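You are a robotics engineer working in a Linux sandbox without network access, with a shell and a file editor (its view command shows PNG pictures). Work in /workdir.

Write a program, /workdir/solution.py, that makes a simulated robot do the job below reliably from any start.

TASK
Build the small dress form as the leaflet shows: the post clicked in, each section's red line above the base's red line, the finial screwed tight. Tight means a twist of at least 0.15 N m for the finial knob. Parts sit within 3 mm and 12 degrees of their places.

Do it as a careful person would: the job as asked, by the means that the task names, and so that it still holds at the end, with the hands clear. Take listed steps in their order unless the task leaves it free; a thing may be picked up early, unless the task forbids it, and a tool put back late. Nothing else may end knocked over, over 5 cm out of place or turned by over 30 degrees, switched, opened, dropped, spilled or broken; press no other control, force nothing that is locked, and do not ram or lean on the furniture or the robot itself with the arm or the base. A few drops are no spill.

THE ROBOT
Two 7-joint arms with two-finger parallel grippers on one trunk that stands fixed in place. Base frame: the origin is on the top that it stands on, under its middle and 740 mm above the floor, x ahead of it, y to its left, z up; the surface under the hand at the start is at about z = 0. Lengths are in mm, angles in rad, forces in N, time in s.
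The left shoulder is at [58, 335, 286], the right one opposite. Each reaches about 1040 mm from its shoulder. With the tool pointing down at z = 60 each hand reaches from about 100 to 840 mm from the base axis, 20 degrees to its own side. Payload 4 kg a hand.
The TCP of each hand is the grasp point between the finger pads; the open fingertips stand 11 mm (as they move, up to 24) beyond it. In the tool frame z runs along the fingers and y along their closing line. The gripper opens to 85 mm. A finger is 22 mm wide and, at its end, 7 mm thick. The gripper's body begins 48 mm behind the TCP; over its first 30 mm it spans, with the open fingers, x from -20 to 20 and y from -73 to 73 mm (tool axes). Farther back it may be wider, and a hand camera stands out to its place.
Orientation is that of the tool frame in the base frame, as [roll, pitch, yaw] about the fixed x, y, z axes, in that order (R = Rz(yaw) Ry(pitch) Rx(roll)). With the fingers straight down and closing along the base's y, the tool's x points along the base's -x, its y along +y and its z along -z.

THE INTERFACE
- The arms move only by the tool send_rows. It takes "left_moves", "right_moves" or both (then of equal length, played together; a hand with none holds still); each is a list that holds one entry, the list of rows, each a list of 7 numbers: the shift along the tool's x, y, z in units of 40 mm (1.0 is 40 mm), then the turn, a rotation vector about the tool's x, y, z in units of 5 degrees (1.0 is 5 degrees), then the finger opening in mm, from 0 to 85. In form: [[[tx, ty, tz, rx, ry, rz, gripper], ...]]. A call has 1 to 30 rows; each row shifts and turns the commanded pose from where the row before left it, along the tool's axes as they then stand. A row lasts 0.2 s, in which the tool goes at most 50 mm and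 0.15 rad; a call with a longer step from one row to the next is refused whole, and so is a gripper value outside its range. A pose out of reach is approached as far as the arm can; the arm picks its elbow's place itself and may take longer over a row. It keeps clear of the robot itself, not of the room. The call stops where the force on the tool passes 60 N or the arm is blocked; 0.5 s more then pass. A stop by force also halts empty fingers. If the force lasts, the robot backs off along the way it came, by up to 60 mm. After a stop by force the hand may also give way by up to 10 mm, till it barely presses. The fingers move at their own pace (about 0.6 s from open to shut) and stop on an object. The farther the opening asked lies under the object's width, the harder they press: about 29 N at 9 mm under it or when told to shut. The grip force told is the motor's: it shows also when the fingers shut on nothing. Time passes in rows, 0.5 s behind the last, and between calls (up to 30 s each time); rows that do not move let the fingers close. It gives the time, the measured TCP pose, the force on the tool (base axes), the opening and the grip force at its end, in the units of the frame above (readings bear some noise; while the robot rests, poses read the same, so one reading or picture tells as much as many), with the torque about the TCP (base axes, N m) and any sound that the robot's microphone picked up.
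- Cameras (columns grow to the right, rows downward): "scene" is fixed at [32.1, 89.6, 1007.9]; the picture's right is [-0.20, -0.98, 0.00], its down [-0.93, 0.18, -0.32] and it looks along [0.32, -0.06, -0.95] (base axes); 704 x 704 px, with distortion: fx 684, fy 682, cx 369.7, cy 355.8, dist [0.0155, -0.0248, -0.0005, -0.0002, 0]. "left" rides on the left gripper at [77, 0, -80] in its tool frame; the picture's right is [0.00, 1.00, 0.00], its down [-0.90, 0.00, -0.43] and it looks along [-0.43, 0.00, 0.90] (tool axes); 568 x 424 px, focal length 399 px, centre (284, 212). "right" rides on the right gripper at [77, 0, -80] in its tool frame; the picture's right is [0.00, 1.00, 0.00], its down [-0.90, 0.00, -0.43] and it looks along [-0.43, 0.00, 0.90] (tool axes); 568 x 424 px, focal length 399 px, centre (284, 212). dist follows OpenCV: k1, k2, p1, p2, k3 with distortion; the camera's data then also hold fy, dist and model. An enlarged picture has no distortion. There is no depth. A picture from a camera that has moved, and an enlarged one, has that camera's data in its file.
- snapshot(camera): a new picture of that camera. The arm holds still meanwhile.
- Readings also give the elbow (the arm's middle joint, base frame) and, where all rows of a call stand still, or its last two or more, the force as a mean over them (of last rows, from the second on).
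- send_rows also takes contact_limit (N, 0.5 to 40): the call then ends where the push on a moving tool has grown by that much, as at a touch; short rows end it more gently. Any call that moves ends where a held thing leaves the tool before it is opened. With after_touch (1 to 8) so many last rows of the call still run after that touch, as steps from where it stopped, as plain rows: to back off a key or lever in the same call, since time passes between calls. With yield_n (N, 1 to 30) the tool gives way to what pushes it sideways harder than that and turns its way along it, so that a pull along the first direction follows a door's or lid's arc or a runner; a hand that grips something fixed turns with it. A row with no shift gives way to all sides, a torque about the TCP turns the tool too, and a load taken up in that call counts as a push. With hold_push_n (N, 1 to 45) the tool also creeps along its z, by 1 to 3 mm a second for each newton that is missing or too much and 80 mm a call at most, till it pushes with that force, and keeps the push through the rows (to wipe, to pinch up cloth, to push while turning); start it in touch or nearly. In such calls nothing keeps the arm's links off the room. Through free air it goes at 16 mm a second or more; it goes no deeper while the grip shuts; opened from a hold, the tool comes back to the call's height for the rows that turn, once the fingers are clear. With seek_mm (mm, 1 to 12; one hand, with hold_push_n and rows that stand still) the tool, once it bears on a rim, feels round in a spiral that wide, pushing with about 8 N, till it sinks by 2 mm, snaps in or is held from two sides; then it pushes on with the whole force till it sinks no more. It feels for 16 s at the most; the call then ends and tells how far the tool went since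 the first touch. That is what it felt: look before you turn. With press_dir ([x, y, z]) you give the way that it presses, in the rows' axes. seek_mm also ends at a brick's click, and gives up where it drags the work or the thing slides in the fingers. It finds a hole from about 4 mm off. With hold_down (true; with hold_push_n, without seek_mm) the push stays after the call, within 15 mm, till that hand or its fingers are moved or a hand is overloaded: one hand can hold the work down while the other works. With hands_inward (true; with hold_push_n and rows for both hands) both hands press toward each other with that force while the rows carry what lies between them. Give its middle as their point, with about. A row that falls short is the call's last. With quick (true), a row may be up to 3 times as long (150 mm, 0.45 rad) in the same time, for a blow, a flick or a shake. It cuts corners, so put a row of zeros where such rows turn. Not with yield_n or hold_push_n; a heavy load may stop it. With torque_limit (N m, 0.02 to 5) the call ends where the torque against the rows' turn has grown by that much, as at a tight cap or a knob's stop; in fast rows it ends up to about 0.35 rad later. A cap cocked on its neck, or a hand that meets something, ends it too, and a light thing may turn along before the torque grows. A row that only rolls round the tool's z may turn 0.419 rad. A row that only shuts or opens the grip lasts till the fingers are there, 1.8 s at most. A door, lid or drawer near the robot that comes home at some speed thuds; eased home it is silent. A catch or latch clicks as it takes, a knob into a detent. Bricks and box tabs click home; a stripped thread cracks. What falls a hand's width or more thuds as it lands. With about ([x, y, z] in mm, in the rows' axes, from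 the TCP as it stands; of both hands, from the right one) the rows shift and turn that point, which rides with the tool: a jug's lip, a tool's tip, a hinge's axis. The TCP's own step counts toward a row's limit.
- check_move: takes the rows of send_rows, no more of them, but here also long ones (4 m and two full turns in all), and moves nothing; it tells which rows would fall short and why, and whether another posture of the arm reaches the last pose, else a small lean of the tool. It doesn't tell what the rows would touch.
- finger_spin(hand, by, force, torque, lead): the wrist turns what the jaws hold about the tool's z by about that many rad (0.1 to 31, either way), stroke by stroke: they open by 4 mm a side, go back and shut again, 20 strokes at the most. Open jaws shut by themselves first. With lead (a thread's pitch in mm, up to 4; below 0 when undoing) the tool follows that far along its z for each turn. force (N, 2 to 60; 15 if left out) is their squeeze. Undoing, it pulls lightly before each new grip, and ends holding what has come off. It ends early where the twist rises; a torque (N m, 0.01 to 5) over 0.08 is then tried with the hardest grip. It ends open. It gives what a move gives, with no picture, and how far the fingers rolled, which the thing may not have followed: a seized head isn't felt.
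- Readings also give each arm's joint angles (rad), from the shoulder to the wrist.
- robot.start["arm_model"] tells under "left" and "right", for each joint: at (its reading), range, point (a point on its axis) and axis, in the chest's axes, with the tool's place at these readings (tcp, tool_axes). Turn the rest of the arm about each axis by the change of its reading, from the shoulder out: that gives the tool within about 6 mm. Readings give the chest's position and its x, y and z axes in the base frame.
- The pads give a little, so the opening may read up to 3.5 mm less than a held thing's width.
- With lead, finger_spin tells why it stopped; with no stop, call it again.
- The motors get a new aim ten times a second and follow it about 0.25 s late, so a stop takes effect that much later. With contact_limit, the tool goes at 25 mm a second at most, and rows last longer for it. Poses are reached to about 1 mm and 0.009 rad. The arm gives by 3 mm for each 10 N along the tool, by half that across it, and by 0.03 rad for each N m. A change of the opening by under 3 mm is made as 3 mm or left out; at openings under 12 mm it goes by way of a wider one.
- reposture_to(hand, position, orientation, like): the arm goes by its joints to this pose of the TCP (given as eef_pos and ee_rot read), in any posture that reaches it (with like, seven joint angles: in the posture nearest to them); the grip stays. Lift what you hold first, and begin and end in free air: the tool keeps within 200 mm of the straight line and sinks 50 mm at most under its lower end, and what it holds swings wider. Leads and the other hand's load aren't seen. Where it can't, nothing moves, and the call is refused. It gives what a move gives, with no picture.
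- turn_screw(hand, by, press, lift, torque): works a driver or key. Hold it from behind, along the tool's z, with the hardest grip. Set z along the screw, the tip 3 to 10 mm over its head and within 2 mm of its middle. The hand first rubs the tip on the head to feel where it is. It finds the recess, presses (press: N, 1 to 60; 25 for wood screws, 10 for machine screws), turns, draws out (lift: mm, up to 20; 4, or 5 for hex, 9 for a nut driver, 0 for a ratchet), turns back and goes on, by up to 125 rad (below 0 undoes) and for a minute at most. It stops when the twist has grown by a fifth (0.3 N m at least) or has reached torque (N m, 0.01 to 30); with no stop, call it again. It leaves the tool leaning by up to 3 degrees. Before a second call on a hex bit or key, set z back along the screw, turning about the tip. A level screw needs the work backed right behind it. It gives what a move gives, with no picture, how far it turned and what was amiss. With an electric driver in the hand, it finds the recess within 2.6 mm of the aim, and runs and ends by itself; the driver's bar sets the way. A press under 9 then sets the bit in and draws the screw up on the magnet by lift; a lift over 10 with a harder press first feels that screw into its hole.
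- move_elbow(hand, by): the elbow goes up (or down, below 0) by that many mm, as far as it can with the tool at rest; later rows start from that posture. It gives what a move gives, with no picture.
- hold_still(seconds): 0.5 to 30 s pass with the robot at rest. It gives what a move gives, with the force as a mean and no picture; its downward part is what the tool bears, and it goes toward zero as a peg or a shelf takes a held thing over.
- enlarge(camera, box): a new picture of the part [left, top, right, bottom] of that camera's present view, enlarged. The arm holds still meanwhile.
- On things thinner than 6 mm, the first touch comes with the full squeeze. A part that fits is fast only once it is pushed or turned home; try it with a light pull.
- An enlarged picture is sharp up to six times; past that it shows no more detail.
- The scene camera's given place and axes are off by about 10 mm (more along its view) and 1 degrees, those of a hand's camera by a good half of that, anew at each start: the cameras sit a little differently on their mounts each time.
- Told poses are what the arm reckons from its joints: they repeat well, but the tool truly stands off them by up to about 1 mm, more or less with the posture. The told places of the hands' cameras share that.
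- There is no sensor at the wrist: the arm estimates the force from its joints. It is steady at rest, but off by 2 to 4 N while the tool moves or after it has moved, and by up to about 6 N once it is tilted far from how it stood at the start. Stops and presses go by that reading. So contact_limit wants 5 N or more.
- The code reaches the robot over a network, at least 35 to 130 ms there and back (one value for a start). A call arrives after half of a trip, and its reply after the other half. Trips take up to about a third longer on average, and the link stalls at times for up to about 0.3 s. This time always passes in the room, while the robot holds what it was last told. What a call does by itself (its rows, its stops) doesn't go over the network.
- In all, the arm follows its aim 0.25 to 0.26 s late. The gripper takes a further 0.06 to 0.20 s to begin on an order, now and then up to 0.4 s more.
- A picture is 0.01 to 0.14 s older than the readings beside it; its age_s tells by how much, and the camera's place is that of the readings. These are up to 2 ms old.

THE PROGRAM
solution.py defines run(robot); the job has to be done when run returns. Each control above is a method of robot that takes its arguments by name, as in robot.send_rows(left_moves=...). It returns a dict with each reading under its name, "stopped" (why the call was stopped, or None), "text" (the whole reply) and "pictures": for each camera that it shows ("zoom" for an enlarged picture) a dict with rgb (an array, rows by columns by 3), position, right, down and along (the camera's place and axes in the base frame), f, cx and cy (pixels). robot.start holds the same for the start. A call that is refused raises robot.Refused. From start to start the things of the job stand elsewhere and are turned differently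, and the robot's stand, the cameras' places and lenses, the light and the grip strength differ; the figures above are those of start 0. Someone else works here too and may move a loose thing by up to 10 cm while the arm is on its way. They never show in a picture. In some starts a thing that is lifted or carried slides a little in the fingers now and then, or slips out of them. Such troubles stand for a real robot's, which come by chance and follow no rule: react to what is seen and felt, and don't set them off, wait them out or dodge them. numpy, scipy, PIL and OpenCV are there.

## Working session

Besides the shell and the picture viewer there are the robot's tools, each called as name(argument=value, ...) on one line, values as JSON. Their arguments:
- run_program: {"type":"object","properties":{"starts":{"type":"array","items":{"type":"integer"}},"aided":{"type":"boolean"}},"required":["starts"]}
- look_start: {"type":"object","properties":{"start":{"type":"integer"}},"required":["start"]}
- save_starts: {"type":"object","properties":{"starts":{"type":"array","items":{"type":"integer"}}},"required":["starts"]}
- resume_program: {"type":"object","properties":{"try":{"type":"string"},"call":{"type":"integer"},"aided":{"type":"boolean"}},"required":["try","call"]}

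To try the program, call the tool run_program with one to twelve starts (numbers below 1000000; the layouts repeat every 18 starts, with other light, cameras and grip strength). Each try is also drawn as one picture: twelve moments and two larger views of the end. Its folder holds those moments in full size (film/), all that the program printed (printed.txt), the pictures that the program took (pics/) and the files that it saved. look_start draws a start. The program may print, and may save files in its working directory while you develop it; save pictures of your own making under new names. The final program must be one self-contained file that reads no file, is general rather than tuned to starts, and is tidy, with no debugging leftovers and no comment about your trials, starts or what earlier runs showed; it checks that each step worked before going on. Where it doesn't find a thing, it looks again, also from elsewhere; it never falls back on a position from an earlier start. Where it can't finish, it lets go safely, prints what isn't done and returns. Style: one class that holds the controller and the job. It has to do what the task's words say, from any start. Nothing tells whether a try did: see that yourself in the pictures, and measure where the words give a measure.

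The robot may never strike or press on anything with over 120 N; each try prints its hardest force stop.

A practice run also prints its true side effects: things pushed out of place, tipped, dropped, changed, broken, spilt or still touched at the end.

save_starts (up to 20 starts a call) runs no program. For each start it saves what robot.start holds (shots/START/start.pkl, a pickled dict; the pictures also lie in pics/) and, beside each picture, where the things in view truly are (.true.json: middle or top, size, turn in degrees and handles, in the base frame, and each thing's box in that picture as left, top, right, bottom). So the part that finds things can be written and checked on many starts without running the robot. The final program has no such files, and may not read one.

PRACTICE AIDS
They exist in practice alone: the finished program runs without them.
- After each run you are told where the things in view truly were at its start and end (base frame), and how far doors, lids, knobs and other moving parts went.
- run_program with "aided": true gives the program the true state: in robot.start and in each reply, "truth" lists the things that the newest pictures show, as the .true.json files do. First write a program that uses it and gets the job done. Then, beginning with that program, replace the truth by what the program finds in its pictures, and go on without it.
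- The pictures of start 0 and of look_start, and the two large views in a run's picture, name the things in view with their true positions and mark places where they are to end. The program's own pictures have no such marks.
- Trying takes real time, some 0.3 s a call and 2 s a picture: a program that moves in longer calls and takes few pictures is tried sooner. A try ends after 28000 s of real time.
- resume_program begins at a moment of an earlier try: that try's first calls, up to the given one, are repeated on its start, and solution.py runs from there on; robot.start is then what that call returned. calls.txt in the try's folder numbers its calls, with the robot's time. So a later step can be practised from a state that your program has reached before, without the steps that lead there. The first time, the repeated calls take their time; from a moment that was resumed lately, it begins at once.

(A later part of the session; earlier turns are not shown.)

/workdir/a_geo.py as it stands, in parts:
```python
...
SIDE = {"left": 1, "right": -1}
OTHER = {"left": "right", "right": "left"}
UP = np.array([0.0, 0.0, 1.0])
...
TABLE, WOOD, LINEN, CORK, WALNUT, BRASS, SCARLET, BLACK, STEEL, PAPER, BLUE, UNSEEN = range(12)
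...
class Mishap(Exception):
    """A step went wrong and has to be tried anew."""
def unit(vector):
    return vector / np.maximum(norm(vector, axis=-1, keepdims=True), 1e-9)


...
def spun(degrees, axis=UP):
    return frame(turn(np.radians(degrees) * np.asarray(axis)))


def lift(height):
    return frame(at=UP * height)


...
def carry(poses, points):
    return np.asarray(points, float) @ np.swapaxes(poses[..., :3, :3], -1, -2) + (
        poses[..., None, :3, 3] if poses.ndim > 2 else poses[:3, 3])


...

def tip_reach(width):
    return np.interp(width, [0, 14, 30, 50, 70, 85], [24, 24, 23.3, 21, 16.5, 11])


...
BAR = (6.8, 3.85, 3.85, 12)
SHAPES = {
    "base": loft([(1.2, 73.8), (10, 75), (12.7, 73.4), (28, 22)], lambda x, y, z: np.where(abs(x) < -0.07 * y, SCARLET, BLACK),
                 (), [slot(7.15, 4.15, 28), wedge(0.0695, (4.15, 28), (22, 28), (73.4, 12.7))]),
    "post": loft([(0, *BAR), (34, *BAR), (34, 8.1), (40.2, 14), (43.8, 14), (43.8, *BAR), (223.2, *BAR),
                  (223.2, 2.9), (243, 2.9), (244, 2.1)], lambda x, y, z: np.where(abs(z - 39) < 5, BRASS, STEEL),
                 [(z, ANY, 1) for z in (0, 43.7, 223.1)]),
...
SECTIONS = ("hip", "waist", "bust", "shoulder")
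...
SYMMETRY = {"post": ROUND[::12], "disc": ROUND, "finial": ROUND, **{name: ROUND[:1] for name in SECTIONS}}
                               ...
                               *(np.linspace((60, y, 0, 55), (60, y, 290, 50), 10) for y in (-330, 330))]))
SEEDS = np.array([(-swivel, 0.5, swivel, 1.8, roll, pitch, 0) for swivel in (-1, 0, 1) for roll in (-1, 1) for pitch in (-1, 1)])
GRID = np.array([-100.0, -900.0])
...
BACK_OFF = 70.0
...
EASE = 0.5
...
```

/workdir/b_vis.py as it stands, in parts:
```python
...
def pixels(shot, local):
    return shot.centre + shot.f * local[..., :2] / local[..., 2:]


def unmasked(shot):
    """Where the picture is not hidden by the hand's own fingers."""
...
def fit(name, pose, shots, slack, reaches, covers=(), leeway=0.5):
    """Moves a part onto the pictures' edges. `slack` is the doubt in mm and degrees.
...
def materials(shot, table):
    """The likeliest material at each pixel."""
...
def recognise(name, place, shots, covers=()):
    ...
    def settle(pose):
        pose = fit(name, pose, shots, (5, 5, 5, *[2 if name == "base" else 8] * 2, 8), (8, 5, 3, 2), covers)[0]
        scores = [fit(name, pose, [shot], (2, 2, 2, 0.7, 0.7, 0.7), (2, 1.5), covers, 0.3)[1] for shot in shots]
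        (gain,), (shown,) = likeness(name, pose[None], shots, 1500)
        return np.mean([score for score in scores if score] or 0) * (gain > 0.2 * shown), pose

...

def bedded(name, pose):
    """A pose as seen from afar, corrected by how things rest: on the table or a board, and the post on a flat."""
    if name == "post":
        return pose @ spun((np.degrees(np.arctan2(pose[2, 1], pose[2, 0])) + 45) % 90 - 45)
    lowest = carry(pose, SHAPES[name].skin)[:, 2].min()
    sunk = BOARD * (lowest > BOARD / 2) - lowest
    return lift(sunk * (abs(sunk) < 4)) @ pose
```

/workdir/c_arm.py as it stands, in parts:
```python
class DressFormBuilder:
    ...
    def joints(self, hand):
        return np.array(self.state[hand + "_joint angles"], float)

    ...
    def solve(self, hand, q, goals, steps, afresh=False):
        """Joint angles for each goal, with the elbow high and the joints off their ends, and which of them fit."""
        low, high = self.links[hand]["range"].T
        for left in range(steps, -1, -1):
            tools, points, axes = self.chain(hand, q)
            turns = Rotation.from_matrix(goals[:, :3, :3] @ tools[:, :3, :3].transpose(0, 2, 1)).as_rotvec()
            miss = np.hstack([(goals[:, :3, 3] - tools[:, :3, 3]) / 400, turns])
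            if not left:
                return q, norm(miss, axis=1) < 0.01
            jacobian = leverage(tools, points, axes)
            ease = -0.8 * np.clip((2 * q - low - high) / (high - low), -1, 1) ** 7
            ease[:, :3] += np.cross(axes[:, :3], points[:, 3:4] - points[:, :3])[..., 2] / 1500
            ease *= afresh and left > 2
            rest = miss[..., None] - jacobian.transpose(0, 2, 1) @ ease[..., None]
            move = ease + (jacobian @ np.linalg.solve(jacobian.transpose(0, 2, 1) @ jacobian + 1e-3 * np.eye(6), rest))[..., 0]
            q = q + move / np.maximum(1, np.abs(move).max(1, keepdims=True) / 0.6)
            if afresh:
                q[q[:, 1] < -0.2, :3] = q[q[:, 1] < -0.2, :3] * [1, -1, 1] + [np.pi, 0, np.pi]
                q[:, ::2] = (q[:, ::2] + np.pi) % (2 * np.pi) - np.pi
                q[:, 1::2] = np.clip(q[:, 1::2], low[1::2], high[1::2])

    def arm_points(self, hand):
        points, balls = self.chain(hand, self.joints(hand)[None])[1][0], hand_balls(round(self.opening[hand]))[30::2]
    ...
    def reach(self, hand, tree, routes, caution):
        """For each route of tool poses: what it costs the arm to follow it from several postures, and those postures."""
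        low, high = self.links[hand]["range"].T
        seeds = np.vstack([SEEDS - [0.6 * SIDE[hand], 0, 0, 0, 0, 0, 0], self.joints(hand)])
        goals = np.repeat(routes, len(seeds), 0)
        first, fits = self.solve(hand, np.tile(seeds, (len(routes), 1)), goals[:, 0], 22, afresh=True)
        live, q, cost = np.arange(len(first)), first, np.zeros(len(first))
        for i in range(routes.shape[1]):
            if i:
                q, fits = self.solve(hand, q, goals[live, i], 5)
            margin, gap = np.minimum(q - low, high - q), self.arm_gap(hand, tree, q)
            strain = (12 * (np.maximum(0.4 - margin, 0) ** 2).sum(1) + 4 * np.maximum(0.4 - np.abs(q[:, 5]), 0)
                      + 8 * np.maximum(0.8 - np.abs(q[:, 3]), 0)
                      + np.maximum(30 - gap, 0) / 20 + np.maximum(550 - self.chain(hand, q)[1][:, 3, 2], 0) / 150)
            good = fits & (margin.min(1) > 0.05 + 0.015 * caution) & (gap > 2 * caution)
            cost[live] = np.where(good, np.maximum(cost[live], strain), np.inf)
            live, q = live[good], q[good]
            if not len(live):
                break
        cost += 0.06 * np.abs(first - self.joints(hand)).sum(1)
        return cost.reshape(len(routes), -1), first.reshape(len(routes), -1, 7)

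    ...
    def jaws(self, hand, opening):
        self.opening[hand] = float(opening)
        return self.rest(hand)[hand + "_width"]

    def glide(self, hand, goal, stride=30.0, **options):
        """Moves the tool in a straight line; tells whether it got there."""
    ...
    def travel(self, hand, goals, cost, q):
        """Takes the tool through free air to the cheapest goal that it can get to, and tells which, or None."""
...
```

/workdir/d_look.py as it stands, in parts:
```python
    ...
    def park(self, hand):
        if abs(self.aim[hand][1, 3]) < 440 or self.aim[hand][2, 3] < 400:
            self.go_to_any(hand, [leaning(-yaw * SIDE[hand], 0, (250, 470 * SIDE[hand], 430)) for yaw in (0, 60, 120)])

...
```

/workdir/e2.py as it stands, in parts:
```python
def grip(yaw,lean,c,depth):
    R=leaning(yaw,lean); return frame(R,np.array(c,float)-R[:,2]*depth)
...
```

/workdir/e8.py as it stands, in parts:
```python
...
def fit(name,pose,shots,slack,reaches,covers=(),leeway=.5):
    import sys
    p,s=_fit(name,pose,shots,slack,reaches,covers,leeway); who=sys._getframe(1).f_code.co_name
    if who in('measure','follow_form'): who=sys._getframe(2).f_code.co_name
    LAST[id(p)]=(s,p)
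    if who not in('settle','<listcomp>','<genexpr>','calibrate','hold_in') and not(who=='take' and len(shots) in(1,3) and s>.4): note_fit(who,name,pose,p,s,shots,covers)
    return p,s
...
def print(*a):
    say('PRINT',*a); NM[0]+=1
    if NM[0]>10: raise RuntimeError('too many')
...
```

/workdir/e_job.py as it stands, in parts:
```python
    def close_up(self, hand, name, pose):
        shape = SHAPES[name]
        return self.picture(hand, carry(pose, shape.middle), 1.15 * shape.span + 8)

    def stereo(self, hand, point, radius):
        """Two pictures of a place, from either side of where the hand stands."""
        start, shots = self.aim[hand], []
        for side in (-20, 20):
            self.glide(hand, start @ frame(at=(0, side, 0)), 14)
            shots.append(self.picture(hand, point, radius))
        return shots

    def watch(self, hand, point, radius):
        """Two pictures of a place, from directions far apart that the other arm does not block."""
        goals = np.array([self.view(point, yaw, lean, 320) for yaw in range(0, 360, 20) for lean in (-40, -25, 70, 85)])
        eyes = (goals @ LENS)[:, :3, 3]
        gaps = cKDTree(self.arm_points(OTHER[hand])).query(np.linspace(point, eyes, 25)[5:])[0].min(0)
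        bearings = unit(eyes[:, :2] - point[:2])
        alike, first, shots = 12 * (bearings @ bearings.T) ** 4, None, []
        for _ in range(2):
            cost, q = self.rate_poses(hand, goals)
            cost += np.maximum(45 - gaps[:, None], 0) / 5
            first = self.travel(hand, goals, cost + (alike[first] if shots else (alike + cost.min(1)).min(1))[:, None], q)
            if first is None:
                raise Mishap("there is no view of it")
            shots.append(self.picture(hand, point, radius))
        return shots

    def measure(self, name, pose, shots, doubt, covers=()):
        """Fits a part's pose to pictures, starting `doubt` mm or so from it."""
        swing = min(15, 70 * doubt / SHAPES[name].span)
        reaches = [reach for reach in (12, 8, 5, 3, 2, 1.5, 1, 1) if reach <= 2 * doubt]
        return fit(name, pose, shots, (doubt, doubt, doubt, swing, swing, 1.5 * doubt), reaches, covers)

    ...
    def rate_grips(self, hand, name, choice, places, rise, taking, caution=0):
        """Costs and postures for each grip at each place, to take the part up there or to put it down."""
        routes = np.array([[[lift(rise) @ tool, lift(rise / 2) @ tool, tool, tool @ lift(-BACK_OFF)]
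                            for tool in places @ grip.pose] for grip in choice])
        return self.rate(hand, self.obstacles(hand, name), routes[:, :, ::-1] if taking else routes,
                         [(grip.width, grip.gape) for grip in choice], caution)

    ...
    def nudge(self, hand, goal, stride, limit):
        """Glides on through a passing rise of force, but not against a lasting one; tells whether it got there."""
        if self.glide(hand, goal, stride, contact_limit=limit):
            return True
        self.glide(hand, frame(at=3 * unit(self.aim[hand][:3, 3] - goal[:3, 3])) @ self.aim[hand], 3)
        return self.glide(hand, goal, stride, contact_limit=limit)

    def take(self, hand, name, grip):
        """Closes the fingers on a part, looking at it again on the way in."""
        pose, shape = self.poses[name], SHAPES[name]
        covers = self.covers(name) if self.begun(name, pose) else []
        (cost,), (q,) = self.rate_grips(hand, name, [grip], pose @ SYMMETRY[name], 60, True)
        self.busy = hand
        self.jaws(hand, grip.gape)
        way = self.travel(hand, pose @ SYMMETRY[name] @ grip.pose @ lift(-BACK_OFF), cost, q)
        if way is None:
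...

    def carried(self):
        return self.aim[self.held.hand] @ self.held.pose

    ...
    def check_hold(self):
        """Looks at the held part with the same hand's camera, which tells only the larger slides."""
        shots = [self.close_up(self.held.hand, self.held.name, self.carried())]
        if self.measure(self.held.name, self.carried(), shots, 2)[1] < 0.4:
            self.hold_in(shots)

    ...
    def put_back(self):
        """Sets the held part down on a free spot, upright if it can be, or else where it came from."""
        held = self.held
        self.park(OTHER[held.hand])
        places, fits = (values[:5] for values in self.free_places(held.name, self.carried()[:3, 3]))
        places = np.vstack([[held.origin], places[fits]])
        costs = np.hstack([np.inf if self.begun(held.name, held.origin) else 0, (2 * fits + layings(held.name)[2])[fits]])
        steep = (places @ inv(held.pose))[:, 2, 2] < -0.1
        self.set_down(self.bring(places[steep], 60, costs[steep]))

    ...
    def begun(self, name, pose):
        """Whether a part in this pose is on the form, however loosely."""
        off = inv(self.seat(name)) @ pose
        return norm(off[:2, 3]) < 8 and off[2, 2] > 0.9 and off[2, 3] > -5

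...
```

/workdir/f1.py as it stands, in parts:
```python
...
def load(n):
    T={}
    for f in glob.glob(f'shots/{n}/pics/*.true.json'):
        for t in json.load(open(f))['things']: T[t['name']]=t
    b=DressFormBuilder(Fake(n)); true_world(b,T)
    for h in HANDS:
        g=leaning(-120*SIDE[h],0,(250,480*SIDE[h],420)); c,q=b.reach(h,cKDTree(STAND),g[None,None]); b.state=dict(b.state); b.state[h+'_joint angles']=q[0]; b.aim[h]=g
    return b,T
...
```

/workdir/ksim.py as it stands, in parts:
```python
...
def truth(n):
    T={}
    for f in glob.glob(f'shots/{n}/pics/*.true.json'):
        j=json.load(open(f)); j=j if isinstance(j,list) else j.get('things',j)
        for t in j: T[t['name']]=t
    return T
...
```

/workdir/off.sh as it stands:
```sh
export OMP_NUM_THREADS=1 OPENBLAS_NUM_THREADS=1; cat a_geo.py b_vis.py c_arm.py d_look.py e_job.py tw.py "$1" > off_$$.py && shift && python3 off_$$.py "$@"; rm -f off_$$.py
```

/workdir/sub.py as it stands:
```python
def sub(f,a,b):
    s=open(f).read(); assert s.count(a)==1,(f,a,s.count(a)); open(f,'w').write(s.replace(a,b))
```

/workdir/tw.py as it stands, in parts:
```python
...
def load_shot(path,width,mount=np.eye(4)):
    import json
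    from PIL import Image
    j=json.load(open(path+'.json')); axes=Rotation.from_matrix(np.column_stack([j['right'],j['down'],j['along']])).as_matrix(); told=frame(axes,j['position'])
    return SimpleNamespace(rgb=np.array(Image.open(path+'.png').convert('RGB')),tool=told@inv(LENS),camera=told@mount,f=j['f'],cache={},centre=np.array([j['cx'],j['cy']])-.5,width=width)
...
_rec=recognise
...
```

```bash
cd /workdir && for s in 23 32; do sed -n '/install post/,/install hip/p' runs/036_start$s/trace.txt | grep -v "^ [23]\. \|-> \|locate post\|refused\|survey\|rec base\|steer\|line_up" | cut -c1-200 | head -32; done;  sed -n '/^\[255 /,$p' runs/036_start21/trace.txt | grep -v "^ [23]\. \|-> \|locate post\|refused\|survey\|rec base\|steer\|line_up\|way left" | cut -c1-160 | sed -n 8,40p; python3 -c "
import pickle
s=pickle.load(open('shots/10/start.pkl','rb')); print(s['arm_model']['left']['axis'],s['arm_model']['left']['at'])"
```

```text
[84 t181] install post
  plan right y0 L-45 [ 9.  0. 89.] w 7.7 26 None
[85 t189] take right post .
    fit 0 take post 2 0.39 [-3.57  0.24 -0.99  0.96 -0.51  2.53] [ 329.3 -331.9   22.7] tilt 90.9 yaw -164.5
    fit 1 take post 1 0.39 [-0.48  0.23  0.02 -0.48  0.32  0.14] [ 329.  -331.9   22.3] tilt 90.6 yaw -171.9
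    fit 2 take post 3 0.38 [-0.18 -0.    0.15 -0.11 -0.16  0.66] [ 329.3 -332.    22.5] tilt 91.1 yaw -165.7
     ! 99 223.0 send_rows ['stopped in row 7 (right hand): contact']
     ! 101 225.3 send_rows ['stopped in row 2 (right hand): contact']
PRINT post: something is in the fingers' way; trying again
[101 t225] recover post
    fit 3 recover base 2 0.70 [ 1.2   0.19  0.28 -0.01  0.02  0.22] [197.4 -42.4  14.3] tilt 0.0 yaw -163.6
[118 t270] search ['post'] [ 341. -211.   27.]
    rec post 3 0.56 [ 328.  -333.    26.8] tilt 90.2 yaw -5.5
  plan right y90 L-45 [ 0.  9. 89.] w 13.6 32 None
[132 t302] take right post .
    fit 8 take post 2 0.74 [-0.39 -3.2  -0.4   0.6  -0.14  1.02] [ 327.6 -332.5   23.5] tilt 90.8 yaw -5.6
     ! 147 340.3 send_rows ['stopped in row 7 (right hand): contact']
     ! 149 342.4 send_rows ['stopped in row 1 (right hand): contact']
PRINT post: something is in the fingers' way; trying again
[149 t342] recover post
    fit 9 recover base 2 0.70 [ 0.14  0.18  0.31 -0.01  0.01  0.13] [197.3 -42.6  14.3] tilt 0.0 yaw -163.5
[166 t387] search ['post'] [ 340. -212.   27.]
    rec post 3 0.57 [ 328.  -332.6   27.1] tilt 90.1 yaw -5.5
  plan right y90 L-45 [ 0.  9. 89.] w 13.6 32 None
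[180 t418] take right post .
    fit 14 take post 2 0.71 [-0.17 -0.85  1.25  0.22 -0.03 -0.5 ] [ 327.7 -333.8   26.2] tilt 90.3 yaw -5.5
    fit 15 take post 4 0.75 [ 0.01 -0.36 -0.22 -0.07 -0.01 -0.38] [ 327.8 -333.5   25.6] tilt 90.3 yaw -5.6
    jaws 0 14.1 39.0
    fit 16 check_hold post 1 0.85 [-0.32 -1.29 -0.63  0.31 -0.03  0.09] [ 327.1 -332.5   84. ] tilt 90.5 yaw -5.6
[200 t460] bring . 38.0
    fit 19 hold_in post 2 0.69 [ 0.42  2.01  0.95 -0.38  0.06 -0.29] [197.1 -40.4 171. ] tilt 0.4 yaw 16.2
[213 t493] click_post
[87 t186] install post
  plan right y0 L-55 [11.  0. 87.] w 7.7 26 None
[89 t199] take right post .
    fit 0 take post 2 0.50 [-2.33  1.38  0.44 -0.38 -2.2  -5.3 ] [ 388.  -386.2   25.6] tilt 91.2 yaw -9.3
    fit 1 take post 4 0.49 [ 0.17  0.02  0.04 -0.07  0.11 -0.22] [ 388.1 -385.6   24.8] tilt 90.4 yaw -1.0
    jaws 0 14.0 40.0
PRINT post: the fingers did not close on it; trying again
[104 t227] recover post
    fit 2 recover base 2 0.76 [-0.93  0.77  0.62  0.02  0.01  0.07] [ 353.1 -131.9   14.6] tilt 0.0 yaw -16.8
[121 t270] search ['post'] [ 382. -264.   26.]
    rec post 3 0.54 [ 389.8 -384.9   26. ] tilt 90.2 yaw 3.2
  plan right y90 L-45 [ 0.  9. 89.] w 13.6 32 None
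[137 t303] take right post .
    fit 7 take post 2 0.77 [-0.3  -1.06 -0.77  0.15  0.01  1.12] [ 389.5 -384.1   24.9] tilt 90.3 yaw 3.2
    fit 8 take post 4 0.78 [ 0.01  0.19  0.23 -0.   -0.03  0.1 ] [ 389.5 -384.8   25.4] tilt 90.3 yaw 3.2
    jaws 0 14.0 39.4
    fit 9 check_hold post 1 0.89 [ 0.13 -0.22 -0.37  0.09  0.24 -0.69] [ 388.4 -384.2   85.2] tilt 90.4 yaw 3.5
[155 t334] bring . 38.0
    fit 12 hold_in post 2 0.61 [ 0.27  1.45  0.49  0.18  0.04 -2.67] [ 353.8 -130.6  170.5] tilt 0.2 yaw -19.4
    way left 12 None None 7.5
    way left 5 0 4 3.6
[172 t393] click_post
     ! 174 397.0 send_rows ['heard: snap']
    press (30,) {} [ 353.47 -134.28   10.8 ] 0.8 [-2.8, -2.9, 23.9]
    release [ 353.47 -134.28   10.8 ] [-2.8, -2.9, 23.9]
TRUE post [] want [ 354.  -132.8  132. ] tilt 0.0 yaw -16.8
[185 t423] install hip
    fit 35 recover base 2 0.73 [-0.47 -0.19  0.06 -0.01 -0.   -0.22] [221.8 -95.2  14.1] tilt 0.0 yaw 166.2
[283 t752] search ['post'] [ 273. -222.   28.]
    rec post 3 0.52 [ 286.7 -358.    20.4] tilt 90.9 yaw 1.9
  plan right y0 L-45 [16.  0. 96.] w 7.7 26 None
[298 t787] take right post .
    fit 40 take post 2 0.57 [-0.02  1.62  1.41 -0.18 -1.14  5.85] [ 285.1 -359.4   20.1] tilt 92.0 yaw -157.7
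    fit 41 take post 4 0.61 [-1.7  -0.04 -0.94 -0.02 -0.01  0.31] [ 285.4 -357.5   16.9] tilt 92.2 yaw -157.5
    jaws 0 16.0 26.8
PRINT post: the fingers did not close on it; trying again
[314 t818] recover post
    fit 42 recover base 2 0.74 [ 0.07 -0.27  0.12 -0.01 -0.   -0.09] [221.8 -94.9  14.1] tilt 0.0 yaw 166.1
[332 t858] search ['post'] [ 279. -236.   22.]
    rec post 3 0.39 [ 287.  -357.8   18.4] tilt 92.4 yaw 3.0
  plan right y90 L-45 [ 0. 16. 96.] w 13.6 32 None
[346 t892] take right post .
    fit 47 take post 2 0.63 [-0.92 -2.42 -0.65 -0.3   0.01 -7.14] [ 286.1 -357.1   16.1] tilt 92.1 yaw 3.5
     ! 359 921.2 send_rows ['stopped in row 6 (right hand): contact']
     ! 361 923.4 send_rows ['stopped in row 2 (right hand): contact']
PRINT post: something is in the fingers' way; trying again
[361 t923] recover post
    fit 48 recover base 2 0.73 [-0.26 -0.05  0.29 -0.02  0.   -0.02] [222.  -94.9  14.3] tilt 0.0 yaw 166.1
[378 t964] search ['post'] [ 280. -236.   23.]
    rec post 3 0.49 [ 286.5 -358.3   20.6] tilt 90.6 yaw 2.2
  plan right y0 L-45 [16.  0. 96.] w 7.7 26 None
[393 t999] take right post .
    fit 53 take post 2 0.57 [-0.31  1.42  1.58 -0.22 -1.71  5.81] [ 285.2 -359.9   19.9] tilt 92.3 yaw -155.0
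    fit 54 take post 4 0.56 [-1.8  -0.14 -1.15 -0.05  0.15  1.16] [ 285.5 -358.4   17.8] tilt 92.4 yaw -158.6
    jaws 0 16.0 27.6
PRINT post: the fingers did not close on it; trying again
[409 t1030] recover post
    fit 55 recover base 2 0.74 [ 0.33  0.21  0.06 -0.02  0.   -0.04] [221.7 -95.   14.1] tilt 0.0 yaw 166.0
[426 t1071] search ['post'] [ 279. -236.   22.]
    rec post 3 0.42 [ 286.8 -357.6   17.9] tilt 92.3 yaw 2.8
[[0.0, 0.0, -1.0], [0.1701, 0.9854, 0.0], [0.3752, -0.0648, 0.9247], [0.5589, 0.8117, -0.17], [0.7352, -0.5798, -0.3512], [0.6192, 0.7852, 0.0], [-0.0002, 0.0001, -1.0]] [0.17087, 0.3906, -0.46269, 1.58214, 0.18256, 1.21213, 2.47296]
```

```bash
cd /workdir && grep -h "rec post" runs/036_start*/trace.txt | head -40 | cut -c1-90; ls runs/036_start23/pics | grep png | sed -n 25,60p | tr '\n' ' '
```

```text
    rec post 3 0.46 [ 410.6 -275.6   20.6] tilt 94.3 yaw -0.2
    rec post 3 0.57 [ 360.4 -335.7   27.5] tilt 90.2 yaw 0.3
    rec post 3 0.51 [ 276.7 -343.2   26.1] tilt 89.6 yaw 0.9
    rec post 3 0.54 [ 276.4 -343.4   27.9] tilt 89.7 yaw 1.2
    rec post 3 0.52 [ 286.7 -358.    20.4] tilt 90.9 yaw 1.9
    rec post 3 0.39 [ 287.  -357.8   18.4] tilt 92.4 yaw 3.0
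    rec post 3 0.49 [ 286.5 -358.3   20.6] tilt 90.6 yaw 2.2
    rec post 3 0.42 [ 286.8 -357.6   17.9] tilt 92.3 yaw 2.8
    rec post 3 0.56 [ 286.9 -357.6   17.8] tilt 93.0 yaw 2.3
    rec post 3 0.6 [ 292.8 -362.4   17.3] tilt 93.0 yaw 3.1
    rec post 3 0.34 [ 302.7 -362.8   13.8] tilt 95.2 yaw -163.4
    rec post 3 0.4 [ 301.7 -364.    15.7] tilt 94.6 yaw -169.8
    rec post 3 0.34 [ 302.5 -363.6   16.4] tilt 93.4 yaw -10.2
    rec post 3 0.42 [ 301.7 -364.3   15.9] tilt 94.4 yaw -170.8
    rec post 3 0.35 [ 302.4 -363.    13.6] tilt 95.7 yaw -18.7
    rec post 3 0.43 [ 301.5 -364.2   16. ] tilt 94.3 yaw -171.5
    rec post 3 0.48 [ 329.2 -332.9   26.4] tilt 90.4 yaw -6.5
    rec post 3 0.56 [ 328.  -333.    26.8] tilt 90.2 yaw -5.5
    rec post 3 0.57 [ 328.  -332.6   27.1] tilt 90.1 yaw -5.5
    rec post 3 0.46 [ 349.2 -239.2   26.6] tilt 90.1 yaw -0.1
    rec post 3 0.55 [ 295.7 -190.5   29.1] tilt 89.2 yaw 0.2
    rec post 3 0.53 [ 325.6 -315.9   26.7] tilt 90.0 yaw -2.2
    rec post 3 0.46 [ 292.2 -249.7   26.2] tilt 90.0 yaw -2.7
    rec post 3 0.52 [ 389.5 -385.6   28.5] tilt 89.0 yaw 5.5
    rec post 3 0.54 [ 389.8 -384.9   26. ] tilt 90.2 yaw 3.2
    rec post 3 0.53 [ 319.7 -301.    27.9] tilt 90.0 yaw -5.4
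    rec post 3 0.58 [ 385.4 -358.1   26.2] tilt 90.2 yaw 2.9
    rec post 3 0.51 [ 340.1 -287.7   27.4] tilt 90.1 yaw -0.7
072_left.png 073_zoom.png 074_zoom.png 075_zoom.png 076_zoom.png 080_left.png 081_zoom.png 082_zoom.png 083_zoom.png 084_zoom.png 089_right.png 090_zoom.png 091_zoom.png 092_zoom.png 096_right.png 097_zoom.png 098_zoom.png 099_zoom.png 103_right.png 104_zoom.png 105_zoom.png 106_zoom.png 117_zoom.png 119_zoom.png 122_zoom.png 130_zoom.png 138_zoom.png 144_zoom.png 146_zoom.png 150_right.png 151_zoom.png 154_right.png 155_zoom.png 158_right.png 159_zoom.png 173_zoom.png 
```

View /workdir/runs/036_start23/log0.png

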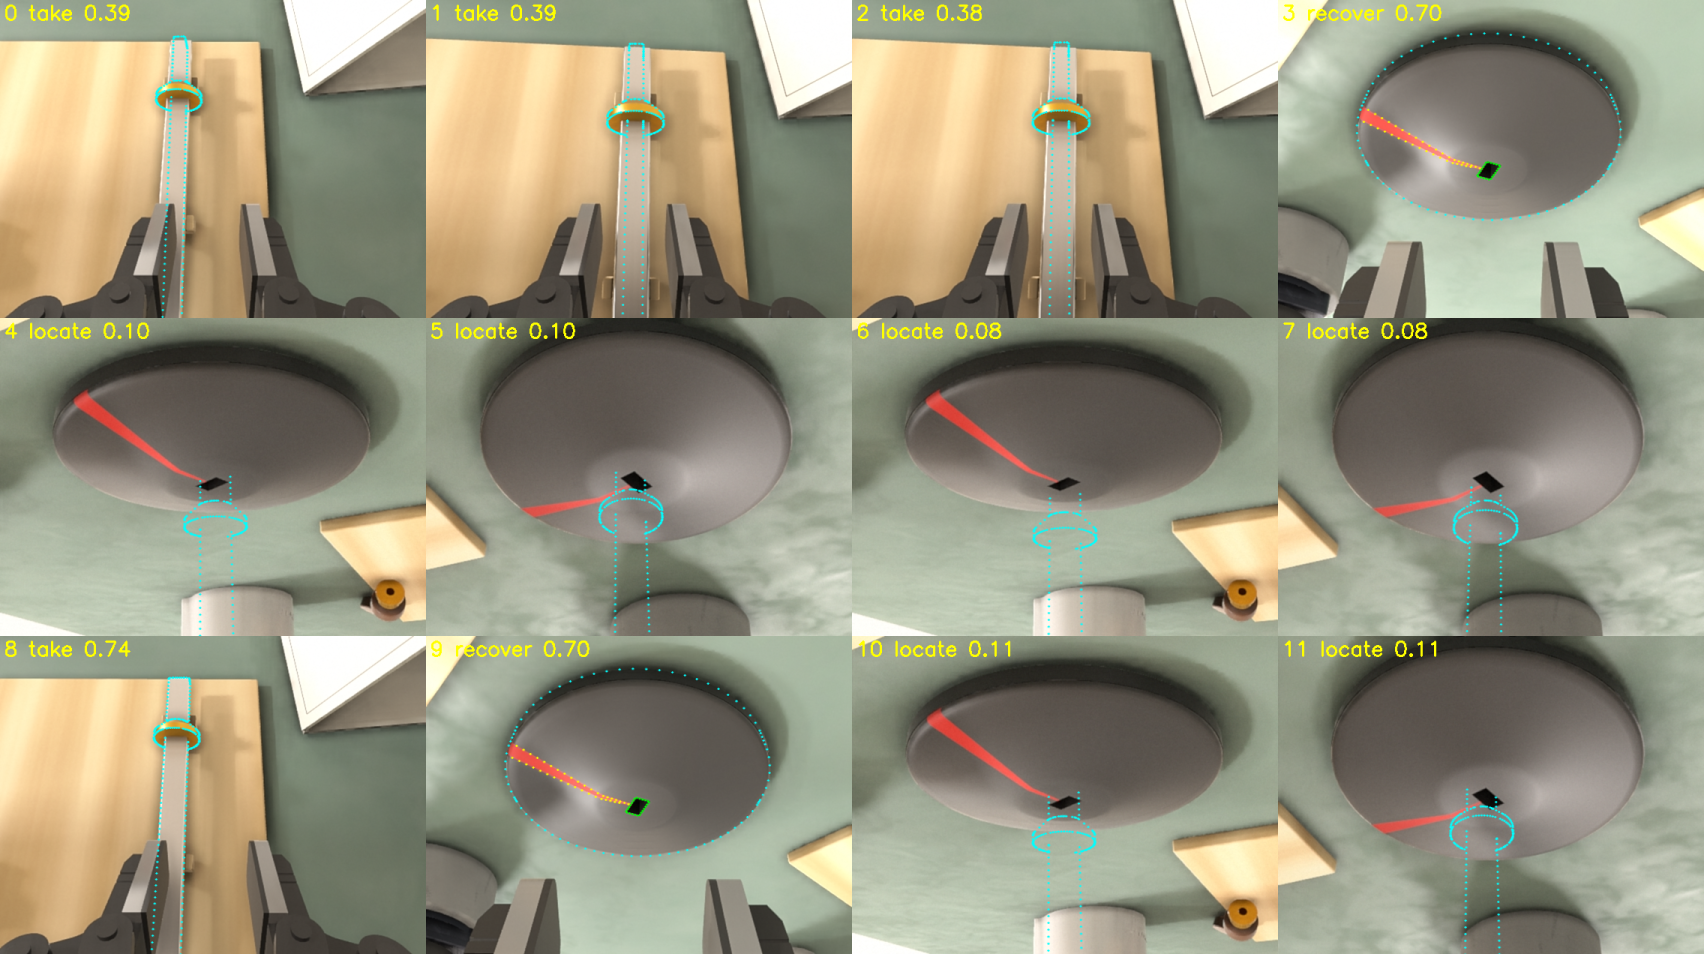

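```bash
cd /workdir && python3 - <<'EOF'
from sub import sub
sub('c_arm.py','''                q[q[:, 1] < -0.2, :3] = q[q[:, 1] < -0.2, :3] * [1, -1, 1] + [np.pi, 0, np.pi]
                q[:, ::2] = (q[:, ::2] + np.pi) % (2 * np.pi) - np.pi
                q[:, 1::2] = np.clip(q[:, 1::2], low[1::2], high[1::2])
''','''                q[:, 1::2] = np.clip(q[:, 1::2], low[1::2], high[1::2])
                q = unwound(q)
''')
sub('a_geo.py','''def tip_reach(width):''','''def unwound(q):
    """Of the two sets of shoulder angles that give each posture, the one that is not wound round the back."""
    both = (np.array([q, q * [1, -1, 1, 1, 1, 1, 1] + [np.pi, 0, np.pi, 0, 0, 0, 0]]) + np.pi) % (2 * np.pi) - np.pi
    faults = 2 * (np.abs(both[..., 0] - both[..., 2]) > np.pi) + (both[..., 1] < -0.2)
    return both[faults.argmin(0), np.arange(len(q))]


def tip_reach(width):''')
sub('a_geo.py','''SEEDS = np.array([(-swivel, 0.5, swivel, 1.8, roll, pitch, 0) for swivel in (-1, 0, 1) for roll in (-1, 1) for pitch in (-1, 1)])''',
'''SEEDS = np.array([(0.5 + swivel, 0.5, swivel, 1.8, roll, pitch, 0)
                  for swivel in (-1.2, 0, 1.2) for roll in (-1, 1) for pitch in (-1, 1)])''')
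sub('c_arm.py','''np.vstack([SEEDS - [0.6 * SIDE[hand], 0, 0, 0, 0, 0, 0], self.joints(hand)])''','''np.vstack([SEEDS, self.joints(hand)])''')
sub('e_job.py','''        bearings = unit(eyes[:, :2] - point[:2])
        alike, first, shots = 12 * (bearings @ bearings.T) ** 4, None, []
''','''        bearings, sights, first, shots = unit(eyes[:, :2] - point[:2]), unit(eyes - point), None, []
        alike = np.where(sights @ sights.T < 0.88, 12 * (bearings @ bearings.T) ** 4, np.inf)
''')
sub('b_vis.py','''        pose = fit(name, pose, shots, (5, 5, 5, *[2 if name == "base" else 8] * 2, 8), (8, 5, 3, 2), covers)[0]''',
'''        swing = {"base": (2, 2, 8), "post": (8, 8, 0.3)}.get(name, (8, 8, 8))
        pose = fit(name, pose, shots, (5, 5, 5, *swing), (8, 5, 3, 2), covers)[0]''')
sub('b_vis.py','''def bedded(name, pose):
    """A pose as seen from afar, corrected by how things rest: on the table or a board, and the post on a flat."""
    if name == "post":
        return pose @ spun((np.degrees(np.arctan2(pose[2, 1], pose[2, 0])) + 45) % 90 - 45)
''','''def bedded(name, pose):
    """A pose as seen from afar, corrected so that the part rests on the table or a board if it nearly does."""
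''')
sub('b_vis.py','''    return lift(sunk * (abs(sunk) < 4)) @ pose''','''    return lift(sunk * (abs(sunk) < 4 and name != "post")) @ pose''')
s=open('e_job.py').read(); a=s.index('    def take(self'); b=s.index('    def carried')
s=s[:a]+'''    def approach(self, hand, name, grip, pose):
        """Puts the open fingers round a part, looking at it again on the way in; tells its pose."""
        shape, covers = SHAPES[name], self.covers(name) if self.begun(name, pose) else []
        shots = self.stereo(hand, carry(pose, shape.middle), 1.15 * shape.span + 12)
        for back, doubt in ((30, 4), (0, 2), (0, 1.5)):
            pose, score = self.measure(name, pose, shots, doubt, covers)
            if score < 0.3 or norm(carry(pose, shape.middle) - carry(self.poses[name], shape.middle)) > 12:
                raise Mishap("it is no longer where it was")
            if back and not self.glide(hand, pose @ grip.pose @ lift(-BACK_OFF), 14):
                raise Mishap("it is out of reach")
            goal = pose @ grip.pose @ lift(-back)
            if not self.nudge(hand, goal, 5, 10):
                if back or norm((self.aim[hand] - goal)[:3, 3]) > 5:
                    raise Mishap("something is in the fingers' way")
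                self.glide(hand, self.aim[hand] @ lift(-3), 3)
                return lift(2) @ pose
            if doubt > 1.5:
                shots.append(self.close_up(hand, name, pose))
                if self.measure(name, pose, shots[-1:], 2, covers)[1] < 0.25:
                    raise Mishap("it is no longer where it was")
        return pose

    def take(self, hand, name, grip):
        """Goes to a part and closes the fingers on it, lightly if it is of foam."""
        poses = self.poses[name] @ SYMMETRY[name]
        (cost,), (q,) = self.rate_grips(hand, name, [grip], poses, 60, True)
        self.busy = hand
        self.jaws(hand, grip.gape)
        way = self.travel(hand, poses @ grip.pose @ lift(-BACK_OFF), cost, q)
        if way is None:
            raise Mishap("the way to it is barred")
        pose = self.approach(hand, name, grip, poses[way])
        width = self.jaws(hand, 0)
        if name == "post" and abs(width + grip.width - 2 * sum(BAR[:2])) < 3:
            pose = pose @ spun(90)
        elif not -4 < grip.width - width < min(9, grip.width / 3):
            raise Mishap("the fingers did not close on it")
        if name in SECTIONS:
            self.jaws(hand, width - EASE)
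        self.held = SimpleNamespace(hand=hand, name=name, grip=grip, width=width, origin=pose, pose=inv(self.aim[hand]) @ pose)
        del self.poses[name]

'''+s[b:]; open('e_job.py','w').write(s)
sub('e_job.py','''        self.park(OTHER[held.hand])
        places, fits = (values''','''        self.park(OTHER[held.hand])
        with contextlib.suppress(Mishap):
            self.check_hold()
        places, fits = (values''')
sub('e8.py',"who=='take' and","who=='approach' and")
EOF
cat > f25.py <<'EOF'
import glob,json,sys,re
from PIL import Image
exec(open('ksim.py').read().split('class Ref')[0])
for d in sorted(glob.glob('runs/03[36]_start*'))[int(sys.argv[1])::2]:
    n=int(d.split('start')[1]); st=pickle.load(open(d+'/state_post.pkl','rb')); T=truth(n%18)['form post']; c=np.array(T['centre'],float)
    fs=sorted(glob.glob(d+'/pics/*.png')); wide=[i for i,f in enumerate(fs) if f.endswith('_right.png')]
    wide=[i for i in wide if i>20][:3]; shots=[]
    for i in wide:
        best=None
        for f in fs[i+1:i+7]:
            if 'zoom' not in f: break
            sh=load_shot(f[:-4],85,st['mounts']['right']); uv=pixels(sh,carry(inv(sh.camera),c))
            L=carry(inv(sh.camera),c)[2]; rad=212*L/sh.f
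            if rad>100 and (best is None or norm(uv-(284,212))<best[0]): best=(norm(uv-(284,212)),sh)
        if best:
            sh=best[1]; sh.labels=np.where(unmasked(sh),materials(sh,st['table']['right']),UNSEEN); sh.labels[[0,-1]]=sh.labels[:,[0,-1]]=UNSEEN; shots.append(sh)
    out=[]
    for off in ((0,0,0),(6,-7,0)):
        s,p=_rec('post',c+off,shots)
        sc=[np.mean([fit('post',fit('post',p@spun(a),shots,(5,5,5,8,8,.3),(8,5,3,2))[0],[sh],(2,2,2,.7,.7,.7),(2,1.5),(),.3)[1] for sh in shots]) for a in (0,90)]
        out.append(f'{s:.2f} {(carry(p,122*UP)-c).round(1)} roll {np.degrees(np.arcsin(abs(p[2,0]))):.0f} {np.round(sc,2)}')
    print(n,len(shots),*out,flush=True)
EOF
sh off.sh f25.py 0 > v/a.txt 2>&1 & sh off.sh f25.py 1 > v/b.txt 2>&1; wait; cat v/a.txt v/b.txt
```

```text
10 3 0.58 [-0.3  0.9 -0.9] roll 2 [0.58 0.24] 0.59 [-0.3  0.9 -0.8] roll 2 [0.59 0.24]
2 3 0.61 [ 1.   1.9 -0.3] roll 1 [0.61 0.27] 0.61 [ 1.   1.9 -0.3] roll 1 [0.61 0.27]
6 3 0.49 [ 0.6 -0.8  3.5] roll 1 [0.48 0.27] 0.49 [ 0.6 -0.7  3.3] roll 0 [0.48 0.27]
8 3 0.52 [-0.4 -0.2 -0.5] roll 2 [0.52 0.27] 0.52 [-0.4 -0.3 -0.6] roll 1 [0.52 0.26]
18 3 0.34 [  4.2   2.8 -11.9] roll 1 [0.34 0.27] 0.34 [  4.    2.5 -10.4] roll 1 [0.34 0.27]
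21 3 0.55 [ 1.2  0.9 -1.8] roll 2 [0.54 0.27] 0.55 [ 1.2  0.8 -1.3] roll 1 [0.54 0.27]
25 3 0.45 [ 2.   0.8 -0.4] roll 1 [0.45 0.29] 0.44 [ 2.   0.8 -0.4] roll 2 [0.44 0.29]
30 3 0.50 [ 0.  -1.9 -0.4] roll 0 [0.5  0.28] 0.48 [ 0.1 -1.9 -0.3] roll 2 [0.48 0.27]
32 3 0.53 [ 0.2  1.6 -0.5] roll 2 [0.53 0.29] 0.51 [ 0.2  1.6 -0.5] roll 0 [0.51 0.32]
34 3 0.56 [ 0.3 -0.2 -0.8] roll 1 [0.56 0.31] 0.56 [ 0.3 -0.2 -0.8] roll 1 [0.56 0.3 ]
11 3 0.42 [-1.2 -0.9 10.7] roll 0 [0.43 0.28] 0.42 [-1.2 -0.9 10.7] roll 1 [0.42 0.27]
4 3 0.50 [ 0.7 -1.2 -0.8] roll 3 [0.5  0.29] 0.52 [ 0.7 -1.1 -0.7] roll 1 [0.52 0.3 ]
7 3 0.54 [-0.2  0.5 -0.3] roll 1 [0.54 0.23] 0.53 [-0.2  0.5 -0.3] roll 0 [0.53 0.25]
9 3 0.59 [ 0.  -1.4 -1.1] roll 1 [0.59 0.32] 0.59 [-0.  -1.4 -1.1] roll 2 [0.58 0.32]
19 3 0.52 [ 0.3 -0.7  0.6] roll 2 [0.52 0.28] 0.53 [ 0.3 -0.7  0.5] roll 1 [0.53 0.27]
23 3 0.41 [ 0.5  0.3 -0.1] roll 1 [0.4 0.3] 0.39 [ 0.4  0.3 -0. ] roll 1 [0.39 0.3 ]
26 3 0.54 [-1.4 -0.5  1.9] roll 1 [0.54 0.24] 0.55 [-1.4 -0.5  2. ] roll 1 [0.55 0.24]
31 3 0.46 [-0.7 -0.7 -0.8] roll 2 [0.46 0.23] 0.46 [-0.7 -0.8 -0.8] roll 2 [0.46 0.23]
33 3 0.46 [-0.2  0.   0.9] roll 1 [0.46 0.27] 0.44 [-0.1  0.   0.9] roll 2 [0.44 0.27]
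35 3 0.41 [-1.1 -0.7  0.5] roll 1 [0.41 0.25] 0.39 [-0.8 -0.4 -2.1] roll 2 [0.4  0.23]
```

```bash
cd /workdir && ls && wc -l a_geo.py b_vis.py c_arm.py d_look.py e_job.py tw.py e8.py ksim.py && cat mk.sh off.sh s.sh
```

```text
a_geo.py
b_vis.py
bak30
bak33
c_arm.py
c_arm_v1.py
core.py
d_job.py
d_job_old.py
d_look.py
dbg.py
e1.py
e10.py
e11.py
e12.py
e2.py
e3.py
e4.py
e5.py
e6.py
e7.py
e8.py
e9.py
e_job.py
e_job_v1.py
f1.py
f10.py
f11.py
f12.py
f13.py
f14.py
f15.py
f16.py
f17.py
f18.py
f19.py
f2.py
f20.py
f21.py
f22.py
f23.py
f24.py
f25.py
f3.py
f4.py
f5.py
f6.py
f7.py
f8.py
f9.py
g1.py
g2.py
g3.py
g4.py
g5.py
g6.py
ksim.py
lib0.py
mk.sh
off.py
off.sh
off_6939.py
pics
runs
s.sh
secposes.pkl
shapefit.py
shots
solution.py
start0
sub.py
t1.py
t2.py
t3.py
t4.py
t5.pkl
t5.py
t6.py
t7.py
t8.py
tile.py
tw.py
v
vis.py
  307 a_geo.py
  276 b_vis.py
  299 c_arm.py
  174 d_look.py
  441 e_job.py
  100 tw.py
   56 e8.py
  106 ksim.py
 1759 total
cat a_geo.py b_vis.py c_arm.py d_look.py e_job.py tw.py "$@" > solution.py
export OMP_NUM_THREADS=1 OPENBLAS_NUM_THREADS=1; cat a_geo.py b_vis.py c_arm.py d_look.py e_job.py tw.py "$1" > off_$$.py && shift && python3 off_$$.py "$@"; rm -f off_$$.py
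# summary of a batch: sh s.sh 030
for d in runs/$1_start*; do echo "== $d $(tail -1 $d/trace.txt)"; grep "PRINT\|heard: thud\|heard: pop\|left the tool\|out of reach\|passed its limit\|Error\|Unfinished:\|crack" $d/trace.txt | cut -c1-150; done
```

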